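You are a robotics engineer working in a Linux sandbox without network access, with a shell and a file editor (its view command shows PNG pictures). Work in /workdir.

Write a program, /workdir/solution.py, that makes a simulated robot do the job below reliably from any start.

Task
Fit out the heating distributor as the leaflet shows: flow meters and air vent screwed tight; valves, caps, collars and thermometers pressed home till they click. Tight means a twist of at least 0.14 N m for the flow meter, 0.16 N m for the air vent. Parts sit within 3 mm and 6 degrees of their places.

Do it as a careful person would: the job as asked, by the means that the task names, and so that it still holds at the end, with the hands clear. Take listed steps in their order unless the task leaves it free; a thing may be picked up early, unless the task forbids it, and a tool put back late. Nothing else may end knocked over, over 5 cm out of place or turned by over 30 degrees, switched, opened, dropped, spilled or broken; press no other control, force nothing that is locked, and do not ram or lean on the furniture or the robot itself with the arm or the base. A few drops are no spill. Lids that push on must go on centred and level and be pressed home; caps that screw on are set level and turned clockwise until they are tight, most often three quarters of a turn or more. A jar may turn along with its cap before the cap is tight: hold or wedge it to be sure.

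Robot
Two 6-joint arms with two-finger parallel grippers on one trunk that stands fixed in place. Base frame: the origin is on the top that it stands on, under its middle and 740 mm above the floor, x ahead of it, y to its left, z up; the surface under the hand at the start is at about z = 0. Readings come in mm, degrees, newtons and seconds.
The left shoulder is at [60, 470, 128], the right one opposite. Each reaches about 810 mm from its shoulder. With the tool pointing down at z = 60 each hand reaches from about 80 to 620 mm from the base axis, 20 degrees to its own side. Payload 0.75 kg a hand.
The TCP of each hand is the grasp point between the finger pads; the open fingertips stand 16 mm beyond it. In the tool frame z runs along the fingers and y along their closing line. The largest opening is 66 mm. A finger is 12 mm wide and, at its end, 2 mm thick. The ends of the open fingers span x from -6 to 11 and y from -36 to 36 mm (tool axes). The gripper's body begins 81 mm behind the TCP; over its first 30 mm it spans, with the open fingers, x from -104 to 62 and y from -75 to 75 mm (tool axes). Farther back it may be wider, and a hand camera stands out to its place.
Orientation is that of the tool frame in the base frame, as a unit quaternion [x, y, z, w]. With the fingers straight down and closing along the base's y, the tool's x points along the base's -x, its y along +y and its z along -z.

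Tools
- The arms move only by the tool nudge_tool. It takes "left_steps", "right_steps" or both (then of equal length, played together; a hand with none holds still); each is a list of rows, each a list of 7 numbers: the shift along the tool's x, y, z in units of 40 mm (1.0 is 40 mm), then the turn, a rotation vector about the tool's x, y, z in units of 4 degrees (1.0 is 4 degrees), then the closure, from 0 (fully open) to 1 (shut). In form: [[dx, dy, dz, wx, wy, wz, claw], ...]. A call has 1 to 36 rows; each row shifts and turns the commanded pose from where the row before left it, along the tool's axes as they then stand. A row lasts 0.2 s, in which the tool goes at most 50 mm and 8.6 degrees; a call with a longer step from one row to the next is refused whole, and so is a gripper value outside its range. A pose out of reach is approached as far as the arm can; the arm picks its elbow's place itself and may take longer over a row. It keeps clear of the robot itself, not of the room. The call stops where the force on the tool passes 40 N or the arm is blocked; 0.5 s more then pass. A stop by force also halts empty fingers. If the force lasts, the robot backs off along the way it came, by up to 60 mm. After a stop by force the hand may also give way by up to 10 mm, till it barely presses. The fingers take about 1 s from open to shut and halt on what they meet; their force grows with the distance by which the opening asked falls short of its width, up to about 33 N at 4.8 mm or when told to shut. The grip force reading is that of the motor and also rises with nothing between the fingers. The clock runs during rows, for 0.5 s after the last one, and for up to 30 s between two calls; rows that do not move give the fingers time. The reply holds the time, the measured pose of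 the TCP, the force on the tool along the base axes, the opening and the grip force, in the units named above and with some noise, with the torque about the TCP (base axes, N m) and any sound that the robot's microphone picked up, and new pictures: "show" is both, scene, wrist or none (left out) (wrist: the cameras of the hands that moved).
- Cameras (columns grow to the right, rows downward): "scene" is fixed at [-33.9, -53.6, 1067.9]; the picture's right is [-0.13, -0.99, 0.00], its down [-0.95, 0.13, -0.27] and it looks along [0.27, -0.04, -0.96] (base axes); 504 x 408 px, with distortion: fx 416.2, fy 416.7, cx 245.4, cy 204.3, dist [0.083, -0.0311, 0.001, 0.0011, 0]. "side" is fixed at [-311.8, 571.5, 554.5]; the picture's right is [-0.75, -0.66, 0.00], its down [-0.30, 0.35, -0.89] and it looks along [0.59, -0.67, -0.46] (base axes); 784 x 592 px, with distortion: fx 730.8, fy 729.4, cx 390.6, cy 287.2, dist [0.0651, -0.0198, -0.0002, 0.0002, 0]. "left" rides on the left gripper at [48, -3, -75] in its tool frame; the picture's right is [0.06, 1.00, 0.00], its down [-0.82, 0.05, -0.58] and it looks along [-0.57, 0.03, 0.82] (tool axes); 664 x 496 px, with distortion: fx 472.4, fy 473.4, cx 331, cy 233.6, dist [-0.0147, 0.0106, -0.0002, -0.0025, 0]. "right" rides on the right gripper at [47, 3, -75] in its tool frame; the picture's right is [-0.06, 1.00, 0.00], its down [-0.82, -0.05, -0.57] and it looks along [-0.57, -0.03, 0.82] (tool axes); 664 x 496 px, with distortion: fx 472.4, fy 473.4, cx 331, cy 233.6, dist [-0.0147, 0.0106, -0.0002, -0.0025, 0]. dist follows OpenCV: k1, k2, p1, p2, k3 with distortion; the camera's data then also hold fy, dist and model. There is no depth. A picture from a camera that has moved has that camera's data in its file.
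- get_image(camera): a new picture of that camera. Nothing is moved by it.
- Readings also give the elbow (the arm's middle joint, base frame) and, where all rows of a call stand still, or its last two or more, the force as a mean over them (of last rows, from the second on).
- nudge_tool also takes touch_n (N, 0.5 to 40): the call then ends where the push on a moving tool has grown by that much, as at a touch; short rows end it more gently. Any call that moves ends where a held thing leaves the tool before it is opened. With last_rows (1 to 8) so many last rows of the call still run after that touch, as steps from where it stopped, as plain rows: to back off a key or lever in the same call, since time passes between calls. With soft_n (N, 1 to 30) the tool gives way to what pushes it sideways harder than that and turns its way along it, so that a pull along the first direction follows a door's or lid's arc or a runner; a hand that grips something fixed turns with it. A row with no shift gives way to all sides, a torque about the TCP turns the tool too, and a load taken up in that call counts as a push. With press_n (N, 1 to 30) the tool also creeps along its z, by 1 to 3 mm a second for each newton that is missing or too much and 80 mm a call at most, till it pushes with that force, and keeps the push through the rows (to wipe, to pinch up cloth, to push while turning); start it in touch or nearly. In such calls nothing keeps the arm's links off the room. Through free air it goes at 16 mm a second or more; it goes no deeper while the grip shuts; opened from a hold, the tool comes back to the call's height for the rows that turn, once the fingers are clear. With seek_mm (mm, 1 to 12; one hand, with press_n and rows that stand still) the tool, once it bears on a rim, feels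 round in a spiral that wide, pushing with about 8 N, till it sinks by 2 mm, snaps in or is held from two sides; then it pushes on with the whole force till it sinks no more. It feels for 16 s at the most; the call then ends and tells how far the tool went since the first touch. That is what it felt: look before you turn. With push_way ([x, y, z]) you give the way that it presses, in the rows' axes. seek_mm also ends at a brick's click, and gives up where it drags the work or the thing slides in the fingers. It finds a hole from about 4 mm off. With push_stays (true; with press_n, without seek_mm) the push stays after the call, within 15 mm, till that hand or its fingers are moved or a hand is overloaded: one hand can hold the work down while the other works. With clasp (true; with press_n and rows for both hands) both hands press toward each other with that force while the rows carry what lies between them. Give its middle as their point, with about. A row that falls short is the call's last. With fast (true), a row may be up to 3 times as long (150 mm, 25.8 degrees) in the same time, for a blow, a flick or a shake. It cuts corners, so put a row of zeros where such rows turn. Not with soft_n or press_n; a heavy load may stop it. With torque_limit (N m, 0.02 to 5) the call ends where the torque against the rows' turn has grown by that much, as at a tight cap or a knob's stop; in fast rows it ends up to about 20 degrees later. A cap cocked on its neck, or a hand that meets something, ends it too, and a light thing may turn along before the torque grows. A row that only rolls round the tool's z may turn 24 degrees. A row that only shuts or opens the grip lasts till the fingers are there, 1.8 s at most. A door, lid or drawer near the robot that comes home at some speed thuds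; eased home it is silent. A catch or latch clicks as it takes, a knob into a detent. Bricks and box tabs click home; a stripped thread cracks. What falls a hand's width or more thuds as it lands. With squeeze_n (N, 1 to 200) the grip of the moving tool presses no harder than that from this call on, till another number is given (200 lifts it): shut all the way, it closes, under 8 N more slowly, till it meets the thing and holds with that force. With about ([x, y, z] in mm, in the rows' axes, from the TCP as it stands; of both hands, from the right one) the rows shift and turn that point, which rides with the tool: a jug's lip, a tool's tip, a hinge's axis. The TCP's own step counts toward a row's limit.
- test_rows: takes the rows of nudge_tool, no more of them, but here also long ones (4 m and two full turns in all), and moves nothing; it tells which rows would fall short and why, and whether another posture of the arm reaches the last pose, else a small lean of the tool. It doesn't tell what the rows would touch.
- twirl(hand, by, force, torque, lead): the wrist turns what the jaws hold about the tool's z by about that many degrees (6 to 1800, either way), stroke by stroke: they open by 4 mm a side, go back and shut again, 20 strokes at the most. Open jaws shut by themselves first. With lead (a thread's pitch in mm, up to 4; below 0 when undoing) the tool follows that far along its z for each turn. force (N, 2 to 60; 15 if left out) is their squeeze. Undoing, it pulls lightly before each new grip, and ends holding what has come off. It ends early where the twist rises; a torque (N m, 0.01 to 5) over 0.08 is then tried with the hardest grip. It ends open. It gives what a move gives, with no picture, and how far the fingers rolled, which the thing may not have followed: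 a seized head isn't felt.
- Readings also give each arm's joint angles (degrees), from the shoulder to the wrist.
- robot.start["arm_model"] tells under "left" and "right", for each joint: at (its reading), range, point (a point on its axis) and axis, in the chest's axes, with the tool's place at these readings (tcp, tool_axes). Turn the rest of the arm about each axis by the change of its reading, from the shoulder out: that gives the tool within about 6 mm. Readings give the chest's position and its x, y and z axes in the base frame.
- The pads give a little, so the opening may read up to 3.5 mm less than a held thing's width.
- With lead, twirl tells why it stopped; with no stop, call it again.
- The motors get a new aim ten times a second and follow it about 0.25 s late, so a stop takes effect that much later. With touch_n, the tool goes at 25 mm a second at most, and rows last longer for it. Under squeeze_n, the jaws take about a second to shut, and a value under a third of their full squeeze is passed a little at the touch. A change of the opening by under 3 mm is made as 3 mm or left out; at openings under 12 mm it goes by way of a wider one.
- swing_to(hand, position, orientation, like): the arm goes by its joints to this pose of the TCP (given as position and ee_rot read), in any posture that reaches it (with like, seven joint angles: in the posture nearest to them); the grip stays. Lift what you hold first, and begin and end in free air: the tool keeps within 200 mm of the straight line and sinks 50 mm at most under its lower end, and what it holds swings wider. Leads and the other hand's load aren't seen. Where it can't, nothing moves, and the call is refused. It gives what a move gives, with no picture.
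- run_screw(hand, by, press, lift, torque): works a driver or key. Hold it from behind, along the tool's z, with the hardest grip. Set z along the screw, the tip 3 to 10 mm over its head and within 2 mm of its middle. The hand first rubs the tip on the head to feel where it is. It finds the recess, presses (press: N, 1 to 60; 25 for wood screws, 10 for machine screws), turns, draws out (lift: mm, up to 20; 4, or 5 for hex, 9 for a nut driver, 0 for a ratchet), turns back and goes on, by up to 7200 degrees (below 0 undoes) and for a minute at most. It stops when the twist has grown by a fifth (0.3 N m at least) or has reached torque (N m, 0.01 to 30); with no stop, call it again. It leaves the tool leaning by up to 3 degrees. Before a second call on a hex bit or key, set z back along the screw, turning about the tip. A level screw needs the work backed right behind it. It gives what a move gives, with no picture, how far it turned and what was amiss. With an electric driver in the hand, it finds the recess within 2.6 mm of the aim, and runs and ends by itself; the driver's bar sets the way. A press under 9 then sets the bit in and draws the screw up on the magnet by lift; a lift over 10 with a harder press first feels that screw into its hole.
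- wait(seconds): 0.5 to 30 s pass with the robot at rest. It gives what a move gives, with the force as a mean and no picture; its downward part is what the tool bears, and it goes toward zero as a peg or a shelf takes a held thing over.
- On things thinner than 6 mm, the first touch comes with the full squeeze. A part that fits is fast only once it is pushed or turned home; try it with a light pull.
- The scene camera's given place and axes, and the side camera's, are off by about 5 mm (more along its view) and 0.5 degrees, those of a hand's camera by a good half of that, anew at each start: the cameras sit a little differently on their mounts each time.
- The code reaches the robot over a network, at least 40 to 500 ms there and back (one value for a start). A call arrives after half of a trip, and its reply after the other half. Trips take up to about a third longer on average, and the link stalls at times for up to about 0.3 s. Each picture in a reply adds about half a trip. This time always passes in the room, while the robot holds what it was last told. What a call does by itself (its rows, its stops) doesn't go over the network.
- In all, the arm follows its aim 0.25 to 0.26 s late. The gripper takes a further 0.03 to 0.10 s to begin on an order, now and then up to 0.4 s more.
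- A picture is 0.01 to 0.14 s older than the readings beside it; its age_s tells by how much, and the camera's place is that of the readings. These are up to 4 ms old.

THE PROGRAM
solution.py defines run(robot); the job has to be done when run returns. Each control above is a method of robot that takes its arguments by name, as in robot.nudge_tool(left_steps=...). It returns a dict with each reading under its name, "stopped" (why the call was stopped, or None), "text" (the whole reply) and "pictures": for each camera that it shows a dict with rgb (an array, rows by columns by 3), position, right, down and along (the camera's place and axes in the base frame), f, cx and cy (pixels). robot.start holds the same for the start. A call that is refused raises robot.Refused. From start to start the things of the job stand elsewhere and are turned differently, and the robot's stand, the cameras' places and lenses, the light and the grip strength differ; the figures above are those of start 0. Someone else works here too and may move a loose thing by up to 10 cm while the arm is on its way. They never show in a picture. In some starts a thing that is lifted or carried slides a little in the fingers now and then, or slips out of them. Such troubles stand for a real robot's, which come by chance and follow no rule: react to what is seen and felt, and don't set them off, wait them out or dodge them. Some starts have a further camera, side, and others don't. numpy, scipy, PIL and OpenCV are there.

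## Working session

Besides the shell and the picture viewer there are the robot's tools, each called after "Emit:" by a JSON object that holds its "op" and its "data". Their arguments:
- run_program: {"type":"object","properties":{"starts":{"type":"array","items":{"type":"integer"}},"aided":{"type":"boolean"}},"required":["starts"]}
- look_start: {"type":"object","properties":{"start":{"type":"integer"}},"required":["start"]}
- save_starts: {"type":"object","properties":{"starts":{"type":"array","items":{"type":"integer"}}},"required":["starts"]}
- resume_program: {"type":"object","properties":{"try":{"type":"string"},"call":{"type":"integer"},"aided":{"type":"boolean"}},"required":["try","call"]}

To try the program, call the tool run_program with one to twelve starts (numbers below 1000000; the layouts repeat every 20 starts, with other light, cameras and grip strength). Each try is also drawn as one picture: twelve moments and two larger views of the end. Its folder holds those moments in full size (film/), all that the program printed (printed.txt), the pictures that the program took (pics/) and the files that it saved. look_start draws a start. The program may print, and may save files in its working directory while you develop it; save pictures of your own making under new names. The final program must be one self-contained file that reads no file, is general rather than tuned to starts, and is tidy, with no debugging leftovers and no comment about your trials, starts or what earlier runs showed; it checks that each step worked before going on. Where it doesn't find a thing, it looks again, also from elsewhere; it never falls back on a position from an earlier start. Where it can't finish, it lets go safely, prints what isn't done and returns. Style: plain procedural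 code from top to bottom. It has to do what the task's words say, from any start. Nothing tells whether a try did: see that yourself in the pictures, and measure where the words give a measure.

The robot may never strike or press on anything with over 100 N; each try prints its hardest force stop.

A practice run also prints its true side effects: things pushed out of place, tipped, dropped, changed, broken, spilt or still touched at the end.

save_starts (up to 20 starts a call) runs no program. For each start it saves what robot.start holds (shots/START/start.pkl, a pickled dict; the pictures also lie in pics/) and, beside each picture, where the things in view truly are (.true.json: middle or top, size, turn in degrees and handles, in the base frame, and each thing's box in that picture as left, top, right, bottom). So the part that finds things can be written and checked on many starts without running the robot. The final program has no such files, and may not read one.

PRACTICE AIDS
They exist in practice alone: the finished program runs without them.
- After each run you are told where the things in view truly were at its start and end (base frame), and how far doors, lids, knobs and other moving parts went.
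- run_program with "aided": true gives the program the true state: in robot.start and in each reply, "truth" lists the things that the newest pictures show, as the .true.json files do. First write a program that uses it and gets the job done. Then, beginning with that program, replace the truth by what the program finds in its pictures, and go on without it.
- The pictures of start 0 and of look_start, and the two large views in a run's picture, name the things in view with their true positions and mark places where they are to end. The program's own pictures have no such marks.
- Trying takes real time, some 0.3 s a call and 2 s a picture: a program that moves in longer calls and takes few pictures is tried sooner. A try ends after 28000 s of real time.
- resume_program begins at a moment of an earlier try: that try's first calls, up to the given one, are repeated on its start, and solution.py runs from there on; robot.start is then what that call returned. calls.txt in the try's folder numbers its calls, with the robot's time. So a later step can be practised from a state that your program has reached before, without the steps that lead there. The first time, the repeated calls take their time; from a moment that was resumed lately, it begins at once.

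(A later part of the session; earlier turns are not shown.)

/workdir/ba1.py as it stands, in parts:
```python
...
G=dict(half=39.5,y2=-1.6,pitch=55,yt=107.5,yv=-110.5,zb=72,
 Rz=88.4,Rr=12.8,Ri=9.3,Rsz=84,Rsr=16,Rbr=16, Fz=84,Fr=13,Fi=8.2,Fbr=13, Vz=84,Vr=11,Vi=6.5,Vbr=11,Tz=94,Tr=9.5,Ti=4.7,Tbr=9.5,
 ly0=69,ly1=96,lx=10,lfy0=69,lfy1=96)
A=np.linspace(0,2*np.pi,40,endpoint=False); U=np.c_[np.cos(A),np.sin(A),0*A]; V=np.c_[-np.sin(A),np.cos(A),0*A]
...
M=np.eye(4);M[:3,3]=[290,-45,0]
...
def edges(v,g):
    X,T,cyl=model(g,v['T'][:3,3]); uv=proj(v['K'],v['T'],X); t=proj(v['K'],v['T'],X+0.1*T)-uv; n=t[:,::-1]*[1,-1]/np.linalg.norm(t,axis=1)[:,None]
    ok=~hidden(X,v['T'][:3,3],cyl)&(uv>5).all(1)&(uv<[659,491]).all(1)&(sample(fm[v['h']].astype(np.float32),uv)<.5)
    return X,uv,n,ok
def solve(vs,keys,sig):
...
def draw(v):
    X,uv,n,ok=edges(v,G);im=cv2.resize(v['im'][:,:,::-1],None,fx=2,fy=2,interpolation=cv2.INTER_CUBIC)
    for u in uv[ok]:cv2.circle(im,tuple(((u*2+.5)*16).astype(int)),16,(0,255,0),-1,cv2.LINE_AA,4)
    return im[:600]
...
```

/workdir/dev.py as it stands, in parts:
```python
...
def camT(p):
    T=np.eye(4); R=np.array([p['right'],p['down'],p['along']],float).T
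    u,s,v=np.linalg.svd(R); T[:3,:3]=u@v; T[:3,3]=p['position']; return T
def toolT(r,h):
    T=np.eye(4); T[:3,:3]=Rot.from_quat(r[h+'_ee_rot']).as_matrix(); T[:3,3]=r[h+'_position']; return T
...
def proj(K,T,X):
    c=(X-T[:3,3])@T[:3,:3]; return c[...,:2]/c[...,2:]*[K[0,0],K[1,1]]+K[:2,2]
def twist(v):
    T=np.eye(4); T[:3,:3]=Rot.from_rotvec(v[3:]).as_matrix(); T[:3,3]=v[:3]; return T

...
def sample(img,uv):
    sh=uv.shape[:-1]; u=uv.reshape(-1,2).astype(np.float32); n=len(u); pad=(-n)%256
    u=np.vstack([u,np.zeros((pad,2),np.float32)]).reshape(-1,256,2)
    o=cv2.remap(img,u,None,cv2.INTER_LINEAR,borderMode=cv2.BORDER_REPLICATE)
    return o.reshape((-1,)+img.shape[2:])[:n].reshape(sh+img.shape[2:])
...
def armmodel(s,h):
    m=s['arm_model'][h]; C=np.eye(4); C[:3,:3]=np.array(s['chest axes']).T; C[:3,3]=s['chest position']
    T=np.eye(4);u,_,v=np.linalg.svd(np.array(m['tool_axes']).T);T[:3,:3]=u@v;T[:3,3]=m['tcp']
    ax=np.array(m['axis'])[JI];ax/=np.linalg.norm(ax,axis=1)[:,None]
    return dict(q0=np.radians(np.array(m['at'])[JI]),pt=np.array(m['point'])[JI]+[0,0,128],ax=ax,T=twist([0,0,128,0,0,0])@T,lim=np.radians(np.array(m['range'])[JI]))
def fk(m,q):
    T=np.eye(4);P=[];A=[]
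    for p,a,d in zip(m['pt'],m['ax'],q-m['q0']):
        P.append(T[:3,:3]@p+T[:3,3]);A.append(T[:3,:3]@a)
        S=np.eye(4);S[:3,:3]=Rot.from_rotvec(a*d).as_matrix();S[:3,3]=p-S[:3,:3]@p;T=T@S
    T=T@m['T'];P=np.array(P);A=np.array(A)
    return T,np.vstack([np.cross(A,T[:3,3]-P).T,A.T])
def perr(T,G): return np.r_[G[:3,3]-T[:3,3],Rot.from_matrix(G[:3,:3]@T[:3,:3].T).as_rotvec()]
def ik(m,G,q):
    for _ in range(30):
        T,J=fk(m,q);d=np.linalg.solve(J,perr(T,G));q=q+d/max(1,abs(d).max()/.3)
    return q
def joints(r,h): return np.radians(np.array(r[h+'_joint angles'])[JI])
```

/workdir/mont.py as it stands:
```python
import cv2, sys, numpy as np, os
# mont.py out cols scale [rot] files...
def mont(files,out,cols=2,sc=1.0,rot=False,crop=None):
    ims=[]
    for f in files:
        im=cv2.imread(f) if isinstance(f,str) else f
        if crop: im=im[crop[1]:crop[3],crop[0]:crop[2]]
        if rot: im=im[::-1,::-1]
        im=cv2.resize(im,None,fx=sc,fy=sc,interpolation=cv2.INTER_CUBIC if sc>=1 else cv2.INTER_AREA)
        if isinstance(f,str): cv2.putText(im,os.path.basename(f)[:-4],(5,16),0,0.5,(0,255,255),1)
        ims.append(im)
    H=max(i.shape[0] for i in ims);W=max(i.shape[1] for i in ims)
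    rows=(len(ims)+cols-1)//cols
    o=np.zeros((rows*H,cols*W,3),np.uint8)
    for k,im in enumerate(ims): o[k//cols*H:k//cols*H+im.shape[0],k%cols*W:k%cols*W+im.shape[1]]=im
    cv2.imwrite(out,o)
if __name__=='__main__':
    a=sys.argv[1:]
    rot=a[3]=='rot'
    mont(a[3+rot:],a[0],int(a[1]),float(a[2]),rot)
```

```bash
cd /workdir; cat > an1.py <<'E'
from dev import *
import sys
np.set_printoptions(suppress=True,linewidth=200,precision=2,formatter={'float':lambda x:f'{x:6.2f}'})
s,log=pickle.load(open(sys.argv[1],'rb'))
m={h:armmodel(s,h) for h in('left','right')};C={h:toolT(s,h) for h in m};prev=s
for i,(h,rows,kw,r) in enumerate(log):
    for x in rows: C[h]=C[h]@twist(np.r_[np.array(x[:3])*40,np.radians(x[3:6])*4])
    q=joints(r,h);qm=ik(m[h],toolT(r,h),q);qc=ik(m[h],C[h],q);qp=ik(m[h],toolT(prev,h),q)
    d=np.sum(rows,0)
    if int(sys.argv[2])<=i<int(sys.argv[3]): print(i,(d[:6]*[40,40,40,4,4,4]).round().astype(int),'dp',toolT(r,h)[:3,3]-toolT(prev,h)[:3,3],'dq',np.degrees(qm-qp)[:5],'c-m',np.degrees(qc-qm),np.round(r[h+'_contact_force']).astype(int))
    prev=r
E
python3 an1.py runs/004_start0/log.pkl 0 44; python3 an1.py runs/004_start0/log.pkl 64 76
```

```text
0 [-58  20 120   0   0   0] dp [ 56.70  19.60 -113.50] dq [ -4.73   7.00  11.21  -0.12 -18.95] c-m [ -0.14   0.53   0.52   0.05  -0.32  -0.25] [1 2 6]
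1 [0 0 0 0 0 0] dp [  0.00  -0.10  -0.50] dq [ -0.01  -0.01   0.12  -0.00  -0.10] c-m [ -0.13   0.54   0.40   0.05  -0.21  -0.25] [0 1 5]
2 [0 0 0 0 0 0] dp [ -0.10  -0.10  -0.20] dq [ -0.01   0.09  -0.11   0.03   0.18] c-m [ -0.12   0.45   0.51   0.02  -0.39  -0.35] [-1  1  5]
3 [0 0 0 0 0 0] dp [  0.00  -0.10  -0.40] dq [ -0.01  -0.02   0.10  -0.00  -0.09] c-m [ -0.12   0.46   0.41   0.02  -0.30  -0.34] [0 1 4]
4 [ 0  0 -2  0  0  0] dp [  0.10  -0.30  -0.60] dq [ -0.03  -0.04   0.17  -0.00  -0.14] c-m [ -0.08   0.49  -0.12   0.02   0.21  -0.20] [-3 -5  0]
5 [ 0  0 -2  0  0  0] dp [ -0.80  -0.90   0.10] dq [  0.02   0.05  -0.10  -0.01   0.46] c-m [ -0.10   0.42  -0.38   0.03   0.12  -0.22] [-10 -13  -7]
6 [ 0  0 -2  0  0  0] dp [  0.20  -0.20   1.90] dq [ -0.07   0.03  -0.40   0.09   0.44] c-m [ -0.03   0.39  -0.35  -0.07   0.06  -0.14] [-11 -15  -8]
7 [ 0  0 -2  0  0  0] dp [  0.10  -0.50   0.80] dq [ -0.02  -0.01  -0.14  -0.07   0.24] c-m [ -0.01   0.39  -0.59  -0.00   0.20  -0.13] [-11 -15  -7]
8 [ 0  0 -2  0  0  0] dp [  0.40   0.40   3.20] dq [ -0.04   0.04  -0.67   0.06   0.54] c-m [  0.03   0.35  -0.30  -0.07   0.04  -0.09] [ -9 -13  -6]
9 [ 0  0 -2  0  0  0] dp [ -0.20  -0.40   0.20] dq [  0.02  -0.03   0.00  -0.06   0.12] c-m [  0.01   0.38  -0.68  -0.00   0.30  -0.22] [-10 -14  -8]
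10 [ 0  0 -2  0  0  0] dp [ -0.30  -0.20   1.40] dq [  0.04  -0.00  -0.26  -0.06   0.36] c-m [ -0.04   0.39  -0.81   0.06   0.33  -0.27] [-10 -14  -8]
11 [ 0  0 -2  0  0  0] dp [  0.20   0.10   2.60] dq [ -0.01   0.04  -0.56  -0.00   0.52] c-m [ -0.02   0.35  -0.64   0.06   0.19  -0.25] [-10 -14  -7]
12 [ 0  0 -2  0  0  0] dp [  0.20   0.30   2.40] dq [  0.01  -0.04  -0.39  -0.03   0.28] c-m [ -0.03   0.41  -0.65   0.09   0.31  -0.26] [-10 -15  -8]
13 [ 0  0 -2  0  0  0] dp [ -0.20  -0.20   1.20] dq [ -0.05   0.12  -0.41   0.12   0.52] c-m [  0.01   0.30  -0.64  -0.03   0.18  -0.22] [-10 -15  -7]
14 [0 0 2 0 0 0] dp [  0.10   0.20   0.30] dq [  0.00   0.05  -0.14   0.00   0.09] c-m [  0.01   0.24  -0.09  -0.03  -0.30  -0.22] [ -7 -11  -4]
15 [0 0 2 0 0 0] dp [  0.70   0.50   0.00] dq [ -0.05  -0.02   0.02   0.04  -0.26] c-m [  0.06   0.24   0.28  -0.07  -0.43  -0.17] [-3 -4  1]
16 [0 0 2 0 0 0] dp [  0.60   1.20  -0.20] dq [  0.09  -0.00   0.04  -0.15  -0.42] c-m [ -0.03   0.24   0.63   0.09  -0.39  -0.26] [4 5 7]
17 [0 0 2 0 0 0] dp [ -0.20  -0.40  -2.40] dq [ -0.05  -0.05   0.55   0.09  -0.43] c-m [  0.02   0.29   0.48  -0.01  -0.35  -0.21] [4 6 7]
18 [0 0 2 0 0 0] dp [  0.10   0.10  -1.90] dq [  0.02   0.11   0.20  -0.06  -0.21] c-m [ -0.01   0.18   0.66   0.06  -0.53  -0.24] [4 7 6]
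19 [0 0 2 0 0 0] dp [  0.20   0.20  -2.10] dq [ -0.03  -0.01   0.42   0.06  -0.50] c-m [  0.02   0.20   0.63  -0.01  -0.41  -0.20] [4 6 7]
20 [0 0 2 0 0 0] dp [  0.20   0.20  -1.70] dq [  0.03   0.02   0.30  -0.09  -0.38] c-m [ -0.01   0.18   0.70   0.09  -0.41  -0.24] [4 6 6]
21 [0 0 2 0 0 0] dp [  0.00   0.10  -1.60] dq [  0.01   0.02   0.27   0.00  -0.29] c-m [ -0.02   0.17   0.80   0.09  -0.49  -0.25] [4 5 6]
22 [0 0 2 0 0 0] dp [  0.00  -0.30  -2.50] dq [ -0.06   0.01   0.47   0.09  -0.41] c-m [  0.04   0.17   0.70  -0.01  -0.46  -0.18] [4 5 7]
23 [0 0 2 0 0 0] dp [ -0.20  -0.10  -2.60] dq [  0.04   0.05   0.42  -0.06  -0.38] c-m [  0.00   0.14   0.64   0.06  -0.46  -0.23] [4 7 7]
24 [-2  0  0  0  0  0] dp [  0.70  -0.70  -0.50] dq [ -0.12  -0.04   0.15  -0.00  -0.12] c-m [ -0.08   0.43   0.08   0.06  -0.19  -0.19] [-2 -3  2]
25 [-2  0  0  0  0  0] dp [  1.30  -0.60  -0.40] dq [ -0.17   0.06  -0.02  -0.00  -0.04] c-m [ -0.10   0.63  -0.30   0.05  -0.00  -0.22] [ -9 -12  -3]
26 [-2  0  0  0  0  0] dp [  1.80   0.10  -0.90] dq [ -0.21   0.31  -0.32   0.09   0.07] c-m [ -0.09   0.58  -0.40  -0.04   0.08  -0.20] [-13 -17  -8]
27 [-2  0  0  0  0  0] dp [  1.90  -0.20  -0.10] dq [ -0.20   0.21  -0.32  -0.00   0.11] c-m [ -0.08   0.63  -0.50  -0.04   0.12  -0.20] [-12 -16  -7]
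28 [-2  0  0  0  0  0] dp [  2.00   0.30   0.70] dq [ -0.17   0.31  -0.63  -0.00   0.32] c-m [ -0.10   0.58  -0.29  -0.04  -0.04  -0.22] [-13 -16  -7]
29 [-2  0  0  0  0  0] dp [  1.90   0.30  -0.60] dq [ -0.16   0.31  -0.38  -0.00   0.07] c-m [ -0.13   0.54  -0.34  -0.04   0.05  -0.25] [-12 -17  -6]
30 [-2  0  0  0  0  0] dp [  2.10   0.00  -0.50] dq [ -0.20   0.28  -0.36  -0.00   0.08] c-m [ -0.12   0.52  -0.41  -0.04   0.14  -0.24] [-13 -17  -6]
31 [-2  0  0  0  0  0] dp [  2.30  -0.80   0.30] dq [ -0.28   0.16  -0.31  -0.00   0.15] c-m [ -0.04   0.64  -0.53  -0.04   0.15  -0.15] [-13 -16  -7]
32 [-2  0  0  0  0  0] dp [  2.30   0.70   0.60] dq [ -0.17   0.44  -0.82  -0.00   0.38] c-m [ -0.05   0.47  -0.15  -0.05  -0.07  -0.17] [-12 -16  -7]
33 [-2  0  0  0  0  0] dp [  1.50  -0.70   0.10] dq [ -0.19   0.08  -0.14  -0.00   0.07] c-m [ -0.05   0.67  -0.46  -0.05   0.04  -0.17] [-12 -17  -6]
34 [2 0 0 0 0 0] dp [  0.30   0.30  -0.30] dq [ -0.01   0.10  -0.10  -0.00   0.00] c-m [  0.14   0.30   0.09  -0.04  -0.14   0.03] [-4 -5 -1]
35 [2 0 0 0 0 0] dp [ -0.60   0.40  -0.10] dq [  0.09  -0.01   0.03   0.00  -0.02] c-m [  0.25   0.03   0.50  -0.04  -0.28   0.14] [3 3 4]
36 [2 0 0 0 0 0] dp [ -1.70   0.90  -0.80] dq [  0.21   0.07   0.05   0.03   0.05] c-m [  0.23  -0.31   0.90  -0.06  -0.49   0.23] [7 8 7]
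37 [2 0 0 0 0 0] dp [ -1.80  -0.60  -3.80] dq [  0.18  -0.06   0.82  -0.11  -0.42] c-m [  0.24  -0.52   0.51   0.05  -0.24   0.24] [ 8 10  6]
38 [2 0 0 0 0 0] dp [ -2.50   0.20  -2.20] dq [  0.26   0.05   0.35  -0.01   0.02] c-m [  0.17  -0.84   0.58   0.06  -0.41   0.17] [10 14  6]
39 [2 0 0 0 0 0] dp [ -1.90   0.30  -2.20] dq [  0.19  -0.05   0.50   0.03  -0.29] c-m [  0.18  -1.05   0.50   0.03  -0.28   0.29] [11 14  6]
40 [2 0 0 0 0 0] dp [ -2.00   0.10  -1.80] dq [  0.22  -0.02   0.39  -0.03  -0.11] c-m [  0.15  -1.29   0.53   0.07  -0.32   0.27] [12 15  6]
41 [2 0 0 0 0 0] dp [ -1.40   0.30  -0.80] dq [  0.14   0.01   0.14   0.03   0.01] c-m [  0.20  -1.56   0.80   0.04  -0.48   0.32] [13 17  4]
42 [2 0 0 0 0 0] dp [ -2.30   0.20  -1.80] dq [  0.25  -0.04   0.41  -0.03  -0.12] c-m [  0.15  -1.78   0.79   0.07  -0.51   0.15] [14 18  3]
43 [2 0 0 0 0 0] dp [ -1.40   0.00  -0.30] dq [  0.14  -0.18   0.34   0.01  -0.17] c-m [  0.21  -1.85   0.85   0.07  -0.49   0.21] [14 18  4]
64 [  0   0 -20   0   0   0] dp [ -0.30  -0.20  19.20] dq [  0.04  -0.05  -3.58  -0.06   3.73] c-m [  0.20   0.49  -0.45   0.03   0.12   0.20] [ -9 -16  -8]
65 [0 0 0 0 0 0] dp [  0.10   0.20   0.40] dq [  0.00   0.05  -0.16   0.00   0.11] c-m [  0.20   0.44  -0.29   0.03   0.02   0.20] [-10 -15  -7]
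66 [ 0  0 20  0  0  0] dp [  0.70   1.50 -16.80] dq [  0.03   0.07   3.10   0.01  -3.58] c-m [  0.16   0.37   0.42   0.02  -0.22   0.16] [4 5 7]
67 [0 0 0 0 0 0] dp [ -0.20  -0.10  -0.50] dq [  0.01  -0.04   0.16   0.00  -0.12] c-m [  0.15   0.41   0.26   0.02  -0.10   0.15] [0 0 4]
68 [ 0  0 20  0  0  0] dp [  0.20   0.90 -17.30] dq [  0.05   0.30   2.83  -0.03  -3.29] c-m [  0.09   0.40   0.80   0.05  -0.47   0.09] [2 3 7]
69 [0 0 0 0 0 0] dp [ -0.60  -0.60  -1.70] dq [  0.01  -0.03   0.37   0.03  -0.18] c-m [  0.08   0.42   0.44   0.02  -0.29   0.08] [2 3 5]
70 [  0   0 -20   0   0   0] dp [ -0.50  -0.80  14.10] dq [  0.03  -0.05  -2.63  -0.07   3.18] c-m [  0.06   0.18  -0.31   0.10   0.19   0.06] [-10 -15  -6]
71 [0 0 0 0 0 0] dp [  0.00   0.20   0.30] dq [  0.01   0.03  -0.11   0.00   0.08] c-m [  0.05   0.15  -0.20   0.09   0.12   0.04] [-6 -9 -5]
72 [-20   0   0   0   0   0] dp [ 18.70   0.00   2.00] dq [ -1.87   2.31  -4.08   0.11   1.58] c-m [ -0.01   0.50  -0.36  -0.05   0.12  -0.13] [-13 -17  -7]
73 [0 0 0 0 0 0] dp [  0.30   0.20   0.20] dq [  0.02   0.02  -0.08  -0.09  -0.02] c-m [ -0.04   0.47  -0.29   0.05   0.14  -0.15] [-13 -15  -6]
74 [20  0  0  0  0  0] dp [-16.90   1.20 -13.60] dq [  1.68  -0.40   3.28   0.10  -1.00] c-m [  0.21  -1.78   0.67  -0.03  -0.45   0.21] [13 20  4]
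75 [0 0 0 0 0 0] dp [ -0.30   0.00   0.00] dq [  0.03  -0.04   0.06   0.00  -0.02] c-m [  0.18  -1.74   0.61  -0.03  -0.43   0.18] [13 18  3]
```

```bash
cd /workdir
cat > ba2.py <<'E'
import ba1
from ba1 import *
from scipy.optimize import least_squares
np.set_printoptions(suppress=True,linewidth=200,precision=2,formatter={'float':lambda x:f'{x:6.2f}'})
G0,Ts=pickle.load(open('ba1.pkl','rb')); G.update(G0); G.update(Rz=91,Rsz=85.5,Rr=12.5,Ri=9.3,Fz=85,Vz=85,zb=73.6,Riz=90,Fiz=84,Viz=84,Tiz=93,sz0=54,sz1=60,sx=16)
_m=ba1.model
def model2(g,eye):
    X,T,cyl=_m(g,eye); X=X.copy()
    for i in range(3):
        X[(7*i+1)*40:(7*i+2)*40,2]=g['Riz']; X[(7*i+5)*40:(7*i+6)*40,2]=g['Fiz']
    for i,t in enumerate('TTV'): X[(22+3*i)*40:(23+3*i)*40,2]=g[t+'iz']
    return X,T,cyl
ba1.model=model2
def colour(f):
    y,r=f[...,1]/1.3,f[...,2]/1.3
    return np.clip((y-.65)/.3,0,1)*(r<.55)
for v in views:
    if v['k'] in Ts: v['T']=Ts[v['k']]; continue
    best=None
    for it in range(3):
        if it==0:
            cands=[twist(np.r_[0,0,0,np.radians([a,b,c])]) for a in np.arange(-6,6.1,.75) for b in np.arange(-6,6.1,.75) for c in(-4,0,4)]
            X,uv,n,ok=edges(v,G); B=cv2.GaussianBlur(colour(v['f']),(0,0),2)
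            P=np.array([[x+r*np.cos(a),G['y2']+y+r*np.sin(a),86] for x in(-39,39) for y in(-55,0,55) for a in A[::4] for r in(11,)])
            sc=[sample(B,proj(v['K'],v['T']@d,P)).mean() for d in cands]; v['T']=v['T']@cands[int(np.argmax(sc))]
    for sig in[8,8,6,6,5,4,4,3,3,2,2]: t=solve([v],[],sig)
    print(v['k'],t,end=' ')
keys=[k for k in G if k not in('pitch','Tz','y2','sz0','sz1','sx') and 'br' not in k]
for sig in[3,3,3,2,2,2,2,1.5,1.5,1.5,1.5]: t=solve(views,keys,sig)
print(t,{k:round(float(v),2) for k,v in G.items()})
mont([draw(v) for v in views if v['k'] in(2,7,11,17,24,25)],'v/a.png',2,0.75)
pickle.dump((G,{v['k']:M@v['T'] for v in views}),open('ba2.pkl','wb'))
for v in views:
    e=perr(v['T0'],v['T']); print(v['k'],v['h'],e[:3],np.degrees(e[3:]))
E
python3 ba2.py
```

```text
10 [  0.26] 13 [  0.61] 14 [  0.65] 16 [  0.34] 17 [  0.42] 18 [  0.61] 19 [  0.65] 20 [  0.38] 21 [  0.66] 22 [  0.66] 23 [  0.41] 24 [  0.37] 25 [  0.25] 26 [  0.67] 27 [  0.47] [  0.61   0.62   0.63   0.63   0.64   0.61   0.62   0.68   0.64   0.24   0.64   0.58   0.61   0.61   0.30   0.40   0.64   0.65   0.36   0.64   0.65   0.35   0.38   0.20   0.63   0.68] {'half': 39.22, 'y2': -1.6, 'pitch': 55.0, 'yt': 108.45, 'yv': -111.58, 'zb': 73.4, 'Rz': 90.39, 'Rr': 12.84, 'Ri': 9.3, 'Rsz': 85.32, 'Rsr': 15.46, 'Rbr': 16.0, 'Fz': 84.16, 'Fr': 13.07, 'Fi': 8.33, 'Fbr': 13.0, 'Vz': 84.11, 'Vr': 10.56, 'Vi': 6.25, 'Vbr': 11.0, 'Tz': 94.0, 'Tr': 8.65, 'Ti': 3.85, 'Tbr': 9.5, 'ly0': 70.83, 'ly1': 95.94, 'lx': 8.6, 'lfy0': 70.84, 'lfy1': 95.77, 'Riz': 90.0, 'Fiz': 83.81, 'Viz': 83.79, 'Tiz': 93.0, 'sz0': 54.0, 'sz1': 60.0, 'sx': 16.0}
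1 right [  7.20  -2.34   4.94] [ -0.04   3.73  -2.19]
2 right [  7.15   0.88   6.97] [  0.45   3.97  -3.66]
3 right [  8.38  -2.42   6.72] [  0.14   4.06  -2.82]
4 right [  5.81  -0.70   5.13] [  0.16   3.90  -2.56]
5 right [  4.86  -0.26   4.23] [  0.61   4.29  -2.70]
6 right [  3.88  -1.52   1.65] [  1.10   4.57  -2.56]
7 right [  1.59  -0.15   3.86] [  1.73   4.83  -3.27]
8 right [  3.61  -0.80   2.76] [  0.31   4.46  -4.12]
9 right [  8.44  -2.51   2.47] [ -0.41   3.63  -4.49]
10 right [  3.05  -3.98   0.40] [  1.38  -0.12  -5.27]
11 right [  8.78  -3.73   1.68] [ -0.19   3.57  -4.81]
12 right [ 11.79  -5.15   7.14] [  0.16   3.57  -0.77]
13 right [  9.11  -2.42   5.42] [ -0.06   4.03  -2.51]
14 right [  8.72  -2.63   5.05] [  0.26   3.53  -1.36]
16 left [  9.94 -22.22   8.90] [  7.40   1.46   3.18]
17 left [  7.06  -5.21   4.21] [  3.45   1.63   5.03]
18 left [  6.53   6.62   3.08] [  1.07   1.48   2.69]
19 left [  6.65   6.08   2.97] [  1.47   1.32   2.66]
20 left [ -2.82  -2.28   8.88] [  4.09  -1.04   2.49]
21 left [  3.66   7.87   1.60] [  1.32   1.24   2.62]
22 left [  3.32   7.96   2.12] [  1.35   2.50   2.42]
23 left [ -2.35   3.74   2.67] [  2.86  -0.98   2.89]
24 left [ -5.14   7.11 -12.43] [ -0.18  -5.00   3.20]
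25 left [  0.17  -1.40   0.94] [  1.56  -3.57   5.22]
26 left [  7.52   6.42   1.58] [  1.75   1.36   2.03]
27 left [  8.13   6.65   1.54] [  0.97   1.22   2.62]
```

View /workdir/v/a.png

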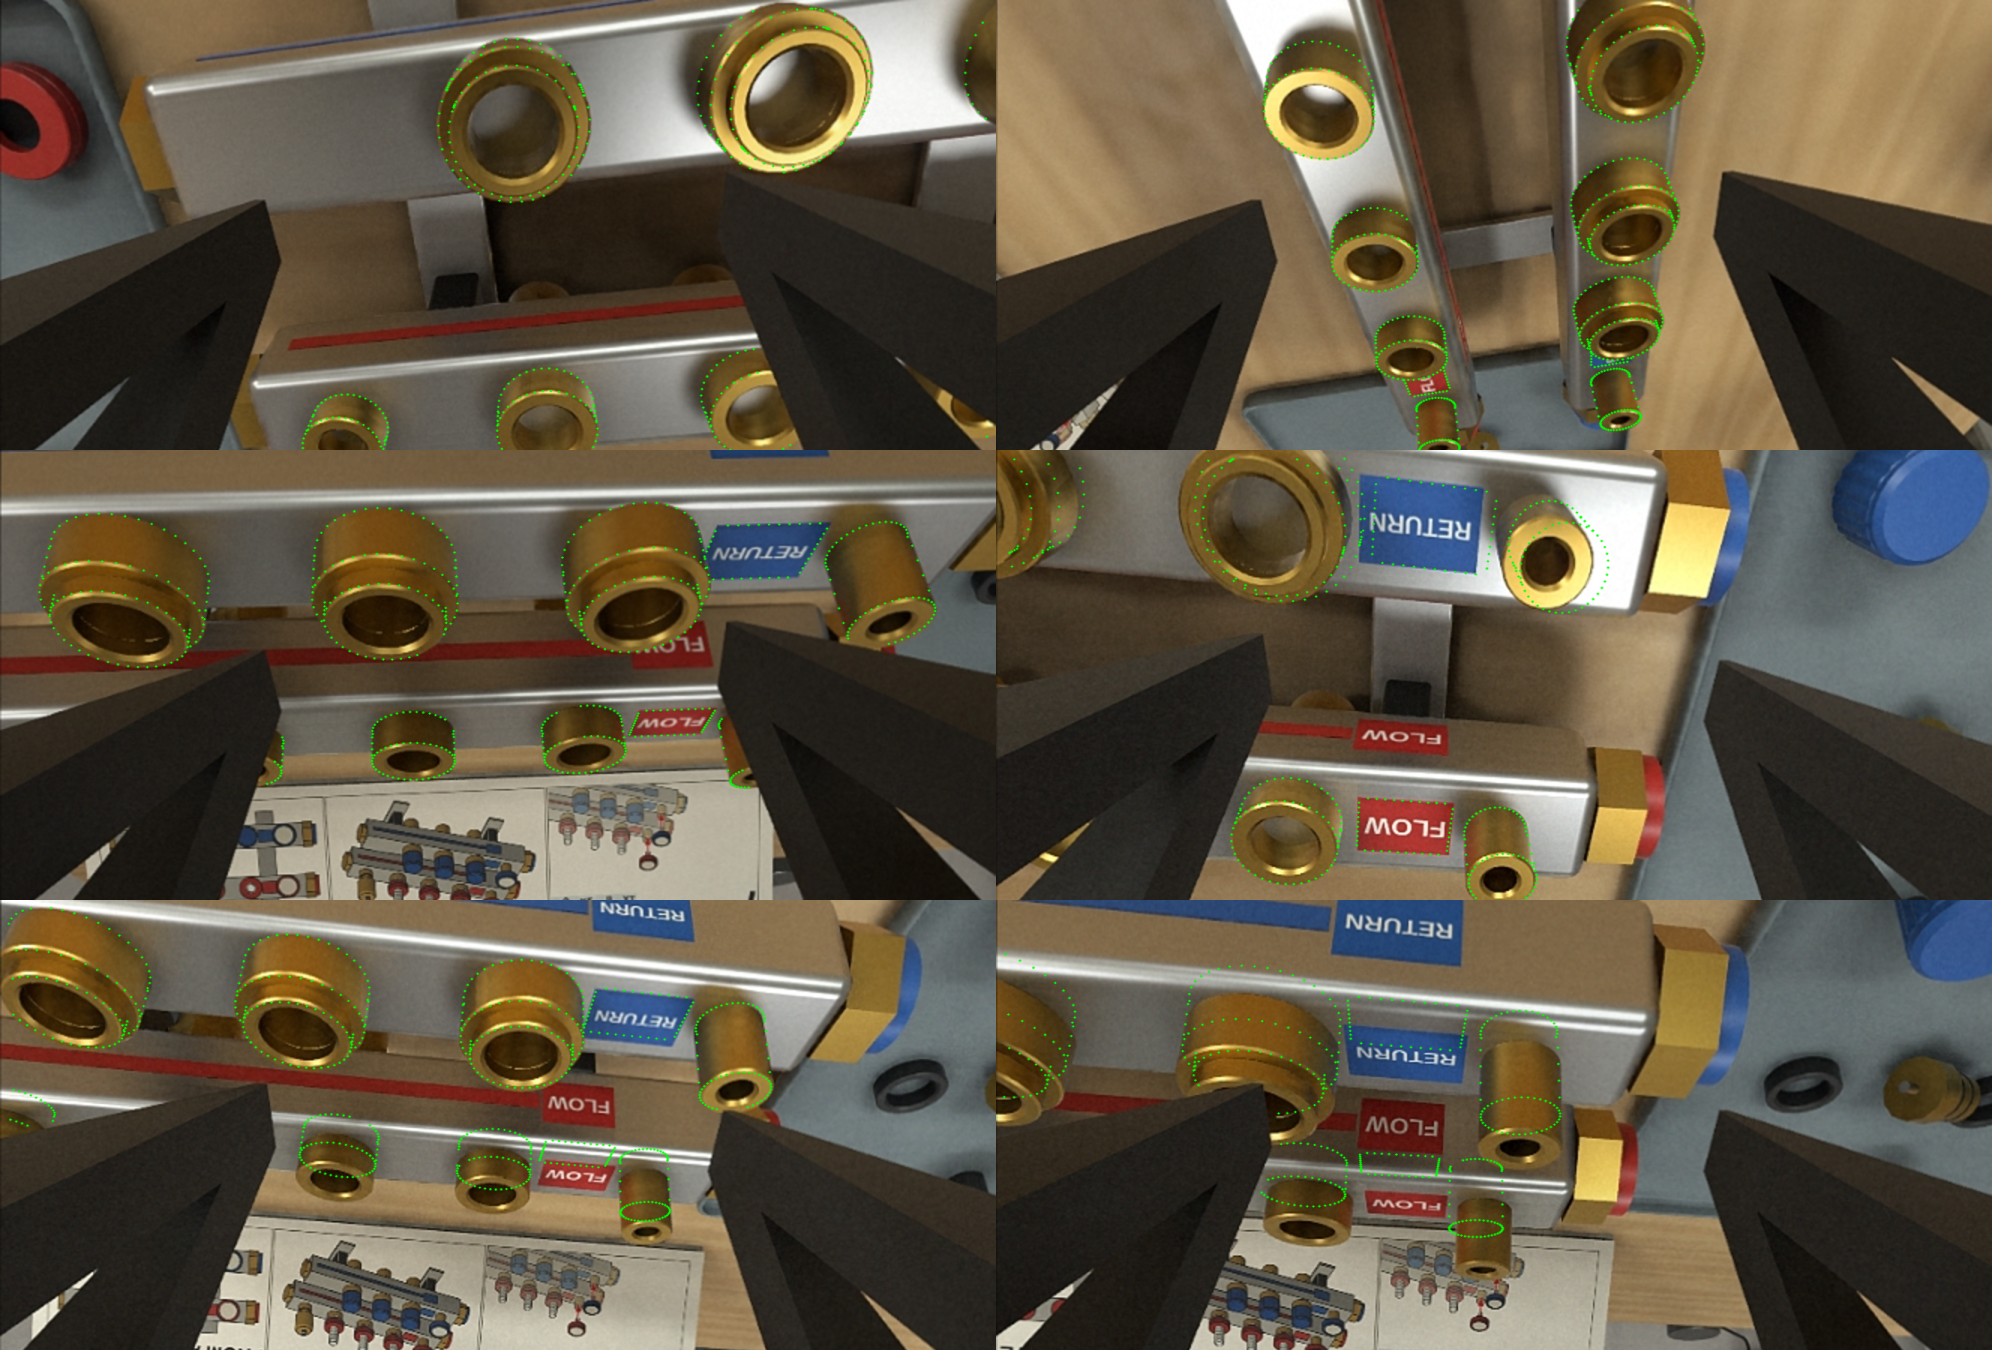

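```bash
cd /workdir; cat > ba3.py <<'E'
import ba1
from ba1 import *
from scipy.optimize import least_squares
np.set_printoptions(suppress=True,linewidth=200,precision=2,formatter={'float':lambda x:f'{x:6.2f}'})
G0,Ts=pickle.load(open('ba2.pkl','rb')); G.update(G0)
m={h:armmodel(s,h) for h in('left','right')}
Mi=np.linalg.inv(M)
for v in views:
    r=log[v['k']][1];h=v['h'];v['T']=Mi@Ts[v['k']];v['good']=v['k'] not in(10,16,17,20,23,24,25,27)
    v['q']=ik(m[h],toolT(r,h),joints(r,h)); v['F']=np.array(r[h+'_mean force'])
MOUNT={h:np.linalg.inv(toolT(s,h))@camT(s['pictures'][h]) for h in m}
for h in m:
    Xs=[np.linalg.inv(toolT(r,h))@camT(r['pictures'][h]) for hh,r in log if hh==h and h in r['pictures']]
    MOUNT[h][:3,3]=np.mean([x[:3,3] for x in Xs],0);MOUNT[h][:3,:3]=Rot.from_matrix([x[:3,:3] for x in Xs]).mean().as_matrix()
    print(MOUNT[h].round(4).tolist(),np.std([x[:3,3] for x in Xs],0))
for v in views: v['q']=ik(m[v['h']],M@v['T0']@np.linalg.inv(MOUNT[v['h']]),v['q'])
def grav(mm,q):
    # torque of point masses at elbow, wrist centre and hand
    T,J=fk(mm,q); out=np.zeros(6)
    for mass,back,n in[(1.0,200,4),(0.9,90,6)]:
        p=T[:3,3]-back*T[:3,2]; Jp=J[:3]+np.cross(J[3:].T,p-T[:3,3]).T; out[:n]+=-mass*9.81e-3*Jp[2,:n]
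    return out
def pred(v,x):
    h=v['h'];g=grav(m[h],v['q'])
    q=v['q']+np.radians(x[:6]+np.r_[0,x[12],x[13],x[14],x[15],0]*g)
    return twist(np.r_[x[16:19],np.radians(x[19:22])])@fk(m[h],q)[0]@MOUNT[h]@twist(np.r_[x[6:9],np.radians(x[9:12])])
def fit(h,pri):
    vs=[v for v in views if v['h']==h and v['good']]
    def res(x):
        r=[]
        for v in vs:
            A=pred(v,x);B=M@v['T'];c=np.linalg.inv(B)@[290,-45,85,1]
            r+=list(((A@c)[:3]-[290,-45,85])/.3)+list(np.degrees(perr(B,A)[3:])/.15)
        return np.r_[r,x/pri]
    o=least_squares(res,np.zeros(22));r=o.fun[:-22].reshape(-1,6)*[.3,.3,.3,.15,.15,.15]
    return o.x,r
pri=np.r_[[3]*6,[3]*3,[.4]*3,[.2,.3,1,1],[1e-3]*6]
for it in range(2):
  for h in m:
    x,r=fit(h,pri)
    for v in views:
        if v['h']==h and not v['good']:
            v['T']=Mi@pred(v,x)
            for sig in[6,5,4,4,3,3,2,2,1.5]: t=solve([v],[],sig)
            v['good']=t[0]>.52; print(v['k'],t)
keys=[k for k in G if k not in('pitch','Tz','y2','sz0','sz1','sx') and 'br' not in k and 'iz' not in k]
for sig in[2,2,1.5,1.5,1.5,1.5]: t=solve(views,keys,sig)
print(t,{k:round(float(v),2) for k,v in G.items()})
for name,pri in dict(plain=np.r_[[3]*6,[3]*3,[.4]*3,[1e-3]*4,[1e-3]*6],grav=np.r_[[3]*6,[3]*3,[.4]*3,[.2,.3,1,1],[1e-3]*6],base=np.r_[[3]*6,[3]*3,[.4]*3,[.2,.3,1,1],[2]*3,[.5]*3]).items():
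  for h in m:
    x,r=fit(h,pri);print(name,h,x,'rms',np.sqrt((r**2).mean(0)))
    if name=='base':
        for v,rr in zip([v for v in views if v['h']==h and v['good']],r): print('  ',v['k'],rr,v['F'].round())
pickle.dump((G,{v['k']:M@v['T'] for v in views}),open('ba3.pkl','wb'))
E
python3 ba3.py
```

```text
[[0.0586, -0.8171, -0.5736, 47.4354], [0.9983, 0.0481, 0.0336, -3.1147], [0.0001, -0.5745, 0.8185, -75.3742], [0.0, 0.0, 0.0, 1.0]] [  0.29   0.18   0.14]
[[-0.0609, -0.8168, -0.5737, 47.477], [0.9981, -0.0501, -0.0345, 3.0791], [-0.0005, -0.5748, 0.8183, -75.3481], [0.0, 0.0, 0.0, 1.0]] [  0.18   0.18   0.17]
16 [  0.61]
17 [  0.59]
20 [  0.62]
23 [  0.63]
24 [  0.63]
25 [  0.39]
27 [  0.65]
10 [  0.61]
25 [  0.64]
[  0.61   0.61   0.64   0.61   0.63   0.62   0.62   0.67   0.63   0.61   0.60   0.63   0.64   0.64   0.64   0.64   0.64   0.66   0.65   0.63   0.66   0.66   0.65   0.62   0.63   0.67] {'half': 39.21, 'y2': -1.6, 'pitch': 55.0, 'yt': 108.35, 'yv': -111.59, 'zb': 73.55, 'Rz': 90.12, 'Rr': 12.79, 'Ri': 9.12, 'Rsz': 85.37, 'Rsr': 15.5, 'Rbr': 16.0, 'Fz': 84.12, 'Fr': 13.09, 'Fi': 8.27, 'Fbr': 13.0, 'Vz': 84.07, 'Vr': 10.59, 'Vi': 6.21, 'Vbr': 11.0, 'Tz': 94.0, 'Tr': 8.69, 'Ti': 4.08, 'Tbr': 9.5, 'ly0': 70.73, 'ly1': 95.92, 'lx': 8.6, 'lfy0': 70.77, 'lfy1': 95.86, 'Riz': 90.0, 'Fiz': 83.81, 'Viz': 83.79, 'Tiz': 93.0, 'sz0': 54.0, 'sz1': 60.0, 'sx': 16.0}
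plain left [ -1.02  -0.08   0.19   0.44   1.64   1.84   1.59   2.21  -1.33   0.44  -0.22  -0.22   0.00  -0.00   0.00   0.00   0.00   0.00  -0.00  -0.00   0.00  -0.00] rms [  0.37   0.53   0.62   0.23   0.16   0.14]
plain right [ -1.97   0.39  -0.79   4.00   1.92   1.05   0.40   2.98   0.27  -0.09   0.00   0.02  -0.00   0.00  -0.00   0.00   0.00   0.00   0.00  -0.00   0.00   0.00] rms [  0.52   0.76   0.71   0.22   0.18   0.11]
grav left [ -1.03  -0.67   1.54   0.45   1.64   1.80   1.53   1.67  -0.57   0.43  -0.19  -0.20   0.05  -0.25   0.25   0.97   0.00   0.00  -0.00  -0.00   0.00  -0.00] rms [  0.39   0.44   0.43   0.20   0.15   0.14]
grav right [ -1.98   1.03  -1.67   4.07   1.94   1.07  -0.00   3.23  -0.49  -0.13   0.00   0.03  -0.06   0.14  -0.52   0.09   0.00   0.00   0.00  -0.00   0.00   0.00] rms [  0.41   0.60   0.43   0.28   0.10   0.12]
base left [ -0.87  -0.58   1.46   0.46   1.62   2.45   0.65   1.87  -1.64   0.38  -0.05  -0.10   0.04  -0.21   0.08   0.66   1.51   2.59  -0.00  -0.21   0.10  -0.56] rms [  0.28   0.38   0.40   0.07   0.09   0.07]
   16 [ -0.50   0.29   0.28  -0.08  -0.05  -0.01] [ -6.00  19.00 -10.00]
   17 [  0.05   0.30  -0.85  -0.08  -0.05  -0.01] [  8.00 -18.00   3.00]
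   18 [  0.48  -0.29  -0.59   0.05  -0.02  -0.00] [ -8.00  20.00  -8.00]
   19 [ -0.37  -0.27  -0.10   0.02  -0.04   0.01] [ -7.00  19.00 -11.00]
   20 [  0.12  -0.41   0.10   0.02  -0.08   0.03] [ 10.00 -25.00   9.00]
   21 [  0.49   0.08   0.62   0.17   0.27  -0.01] [ -4.00   6.00  -8.00]
   22 [ -0.25   0.23  -0.01   0.02   0.02  -0.16] [  8.00 -13.00   2.00]
   23 [  0.08  -0.03   0.26   0.06  -0.07   0.11] [  4.00 -13.00   1.00]
   24 [  0.10  -0.91   0.03  -0.07  -0.02   0.10] [  0.00  16.00  -4.00]
   25 [ -0.06   0.23  -0.30  -0.10   0.01   0.04] [  0.00 -16.00  -0.00]
   26 [ -0.11   0.33   0.47  -0.04   0.05  -0.04] [-11.00  16.00  -8.00]
   27 [ -0.07   0.41   0.06   0.03  -0.02   0.07] [ -1.00   5.00  -3.00]
base right [ -1.98  -0.31  -0.17   3.99   1.98   1.63  -0.18   3.03  -1.45  -0.19   0.04   0.07   0.04   0.02  -0.18  -0.06   1.12   1.67  -0.40   0.18  -0.01   0.64] rms [  0.17   0.50   0.40   0.07   0.08   0.05]
   1 [ -0.24   0.04   0.45  -0.02   0.16   0.01] [  1.00   3.00   7.00]
   2 [  0.11  -0.75  -0.81  -0.04  -0.00   0.04] [  8.00  16.00   2.00]
   3 [  0.26   0.83  -0.78   0.02   0.08   0.05] [ -8.00 -18.00  -7.00]
   4 [  0.03   0.07   0.18   0.03  -0.01  -0.02] [  8.00  18.00   6.00]
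   5 [ -0.23  -0.10   0.37  -0.04  -0.03   0.01] [  8.00  16.00   6.00]
   6 [  0.02  -0.23   0.54  -0.17  -0.02   0.02] [ -9.00 -14.00  -9.00]
   7 [  0.21   0.14  -0.11  -0.03   0.11   0.06] [ 10.00  12.00   3.00]
   8 [  0.07  -0.38   0.14  -0.01   0.02  -0.08] [  5.00  13.00   1.00]
   9 [ -0.09   0.29   0.08  -0.01  -0.07  -0.09] [ -0.00 -14.00  -4.00]
   10 [ -0.10  -0.49  -0.19   0.06  -0.06  -0.03] [ -0.00  15.00   0.00]
   11 [  0.17   1.10  -0.12   0.01  -0.02  -0.07] [ -1.00 -15.00  -2.00]
   12 [  0.03  -0.07   0.04   0.17  -0.13   0.04] [-14.00 -21.00 -11.00]
   13 [ -0.36  -0.64  -0.20  -0.00  -0.08   0.03] [ 10.00  20.00   7.00]
   14 [  0.10   0.15   0.41   0.01   0.06   0.01] [-14.00 -23.00 -14.00]
```

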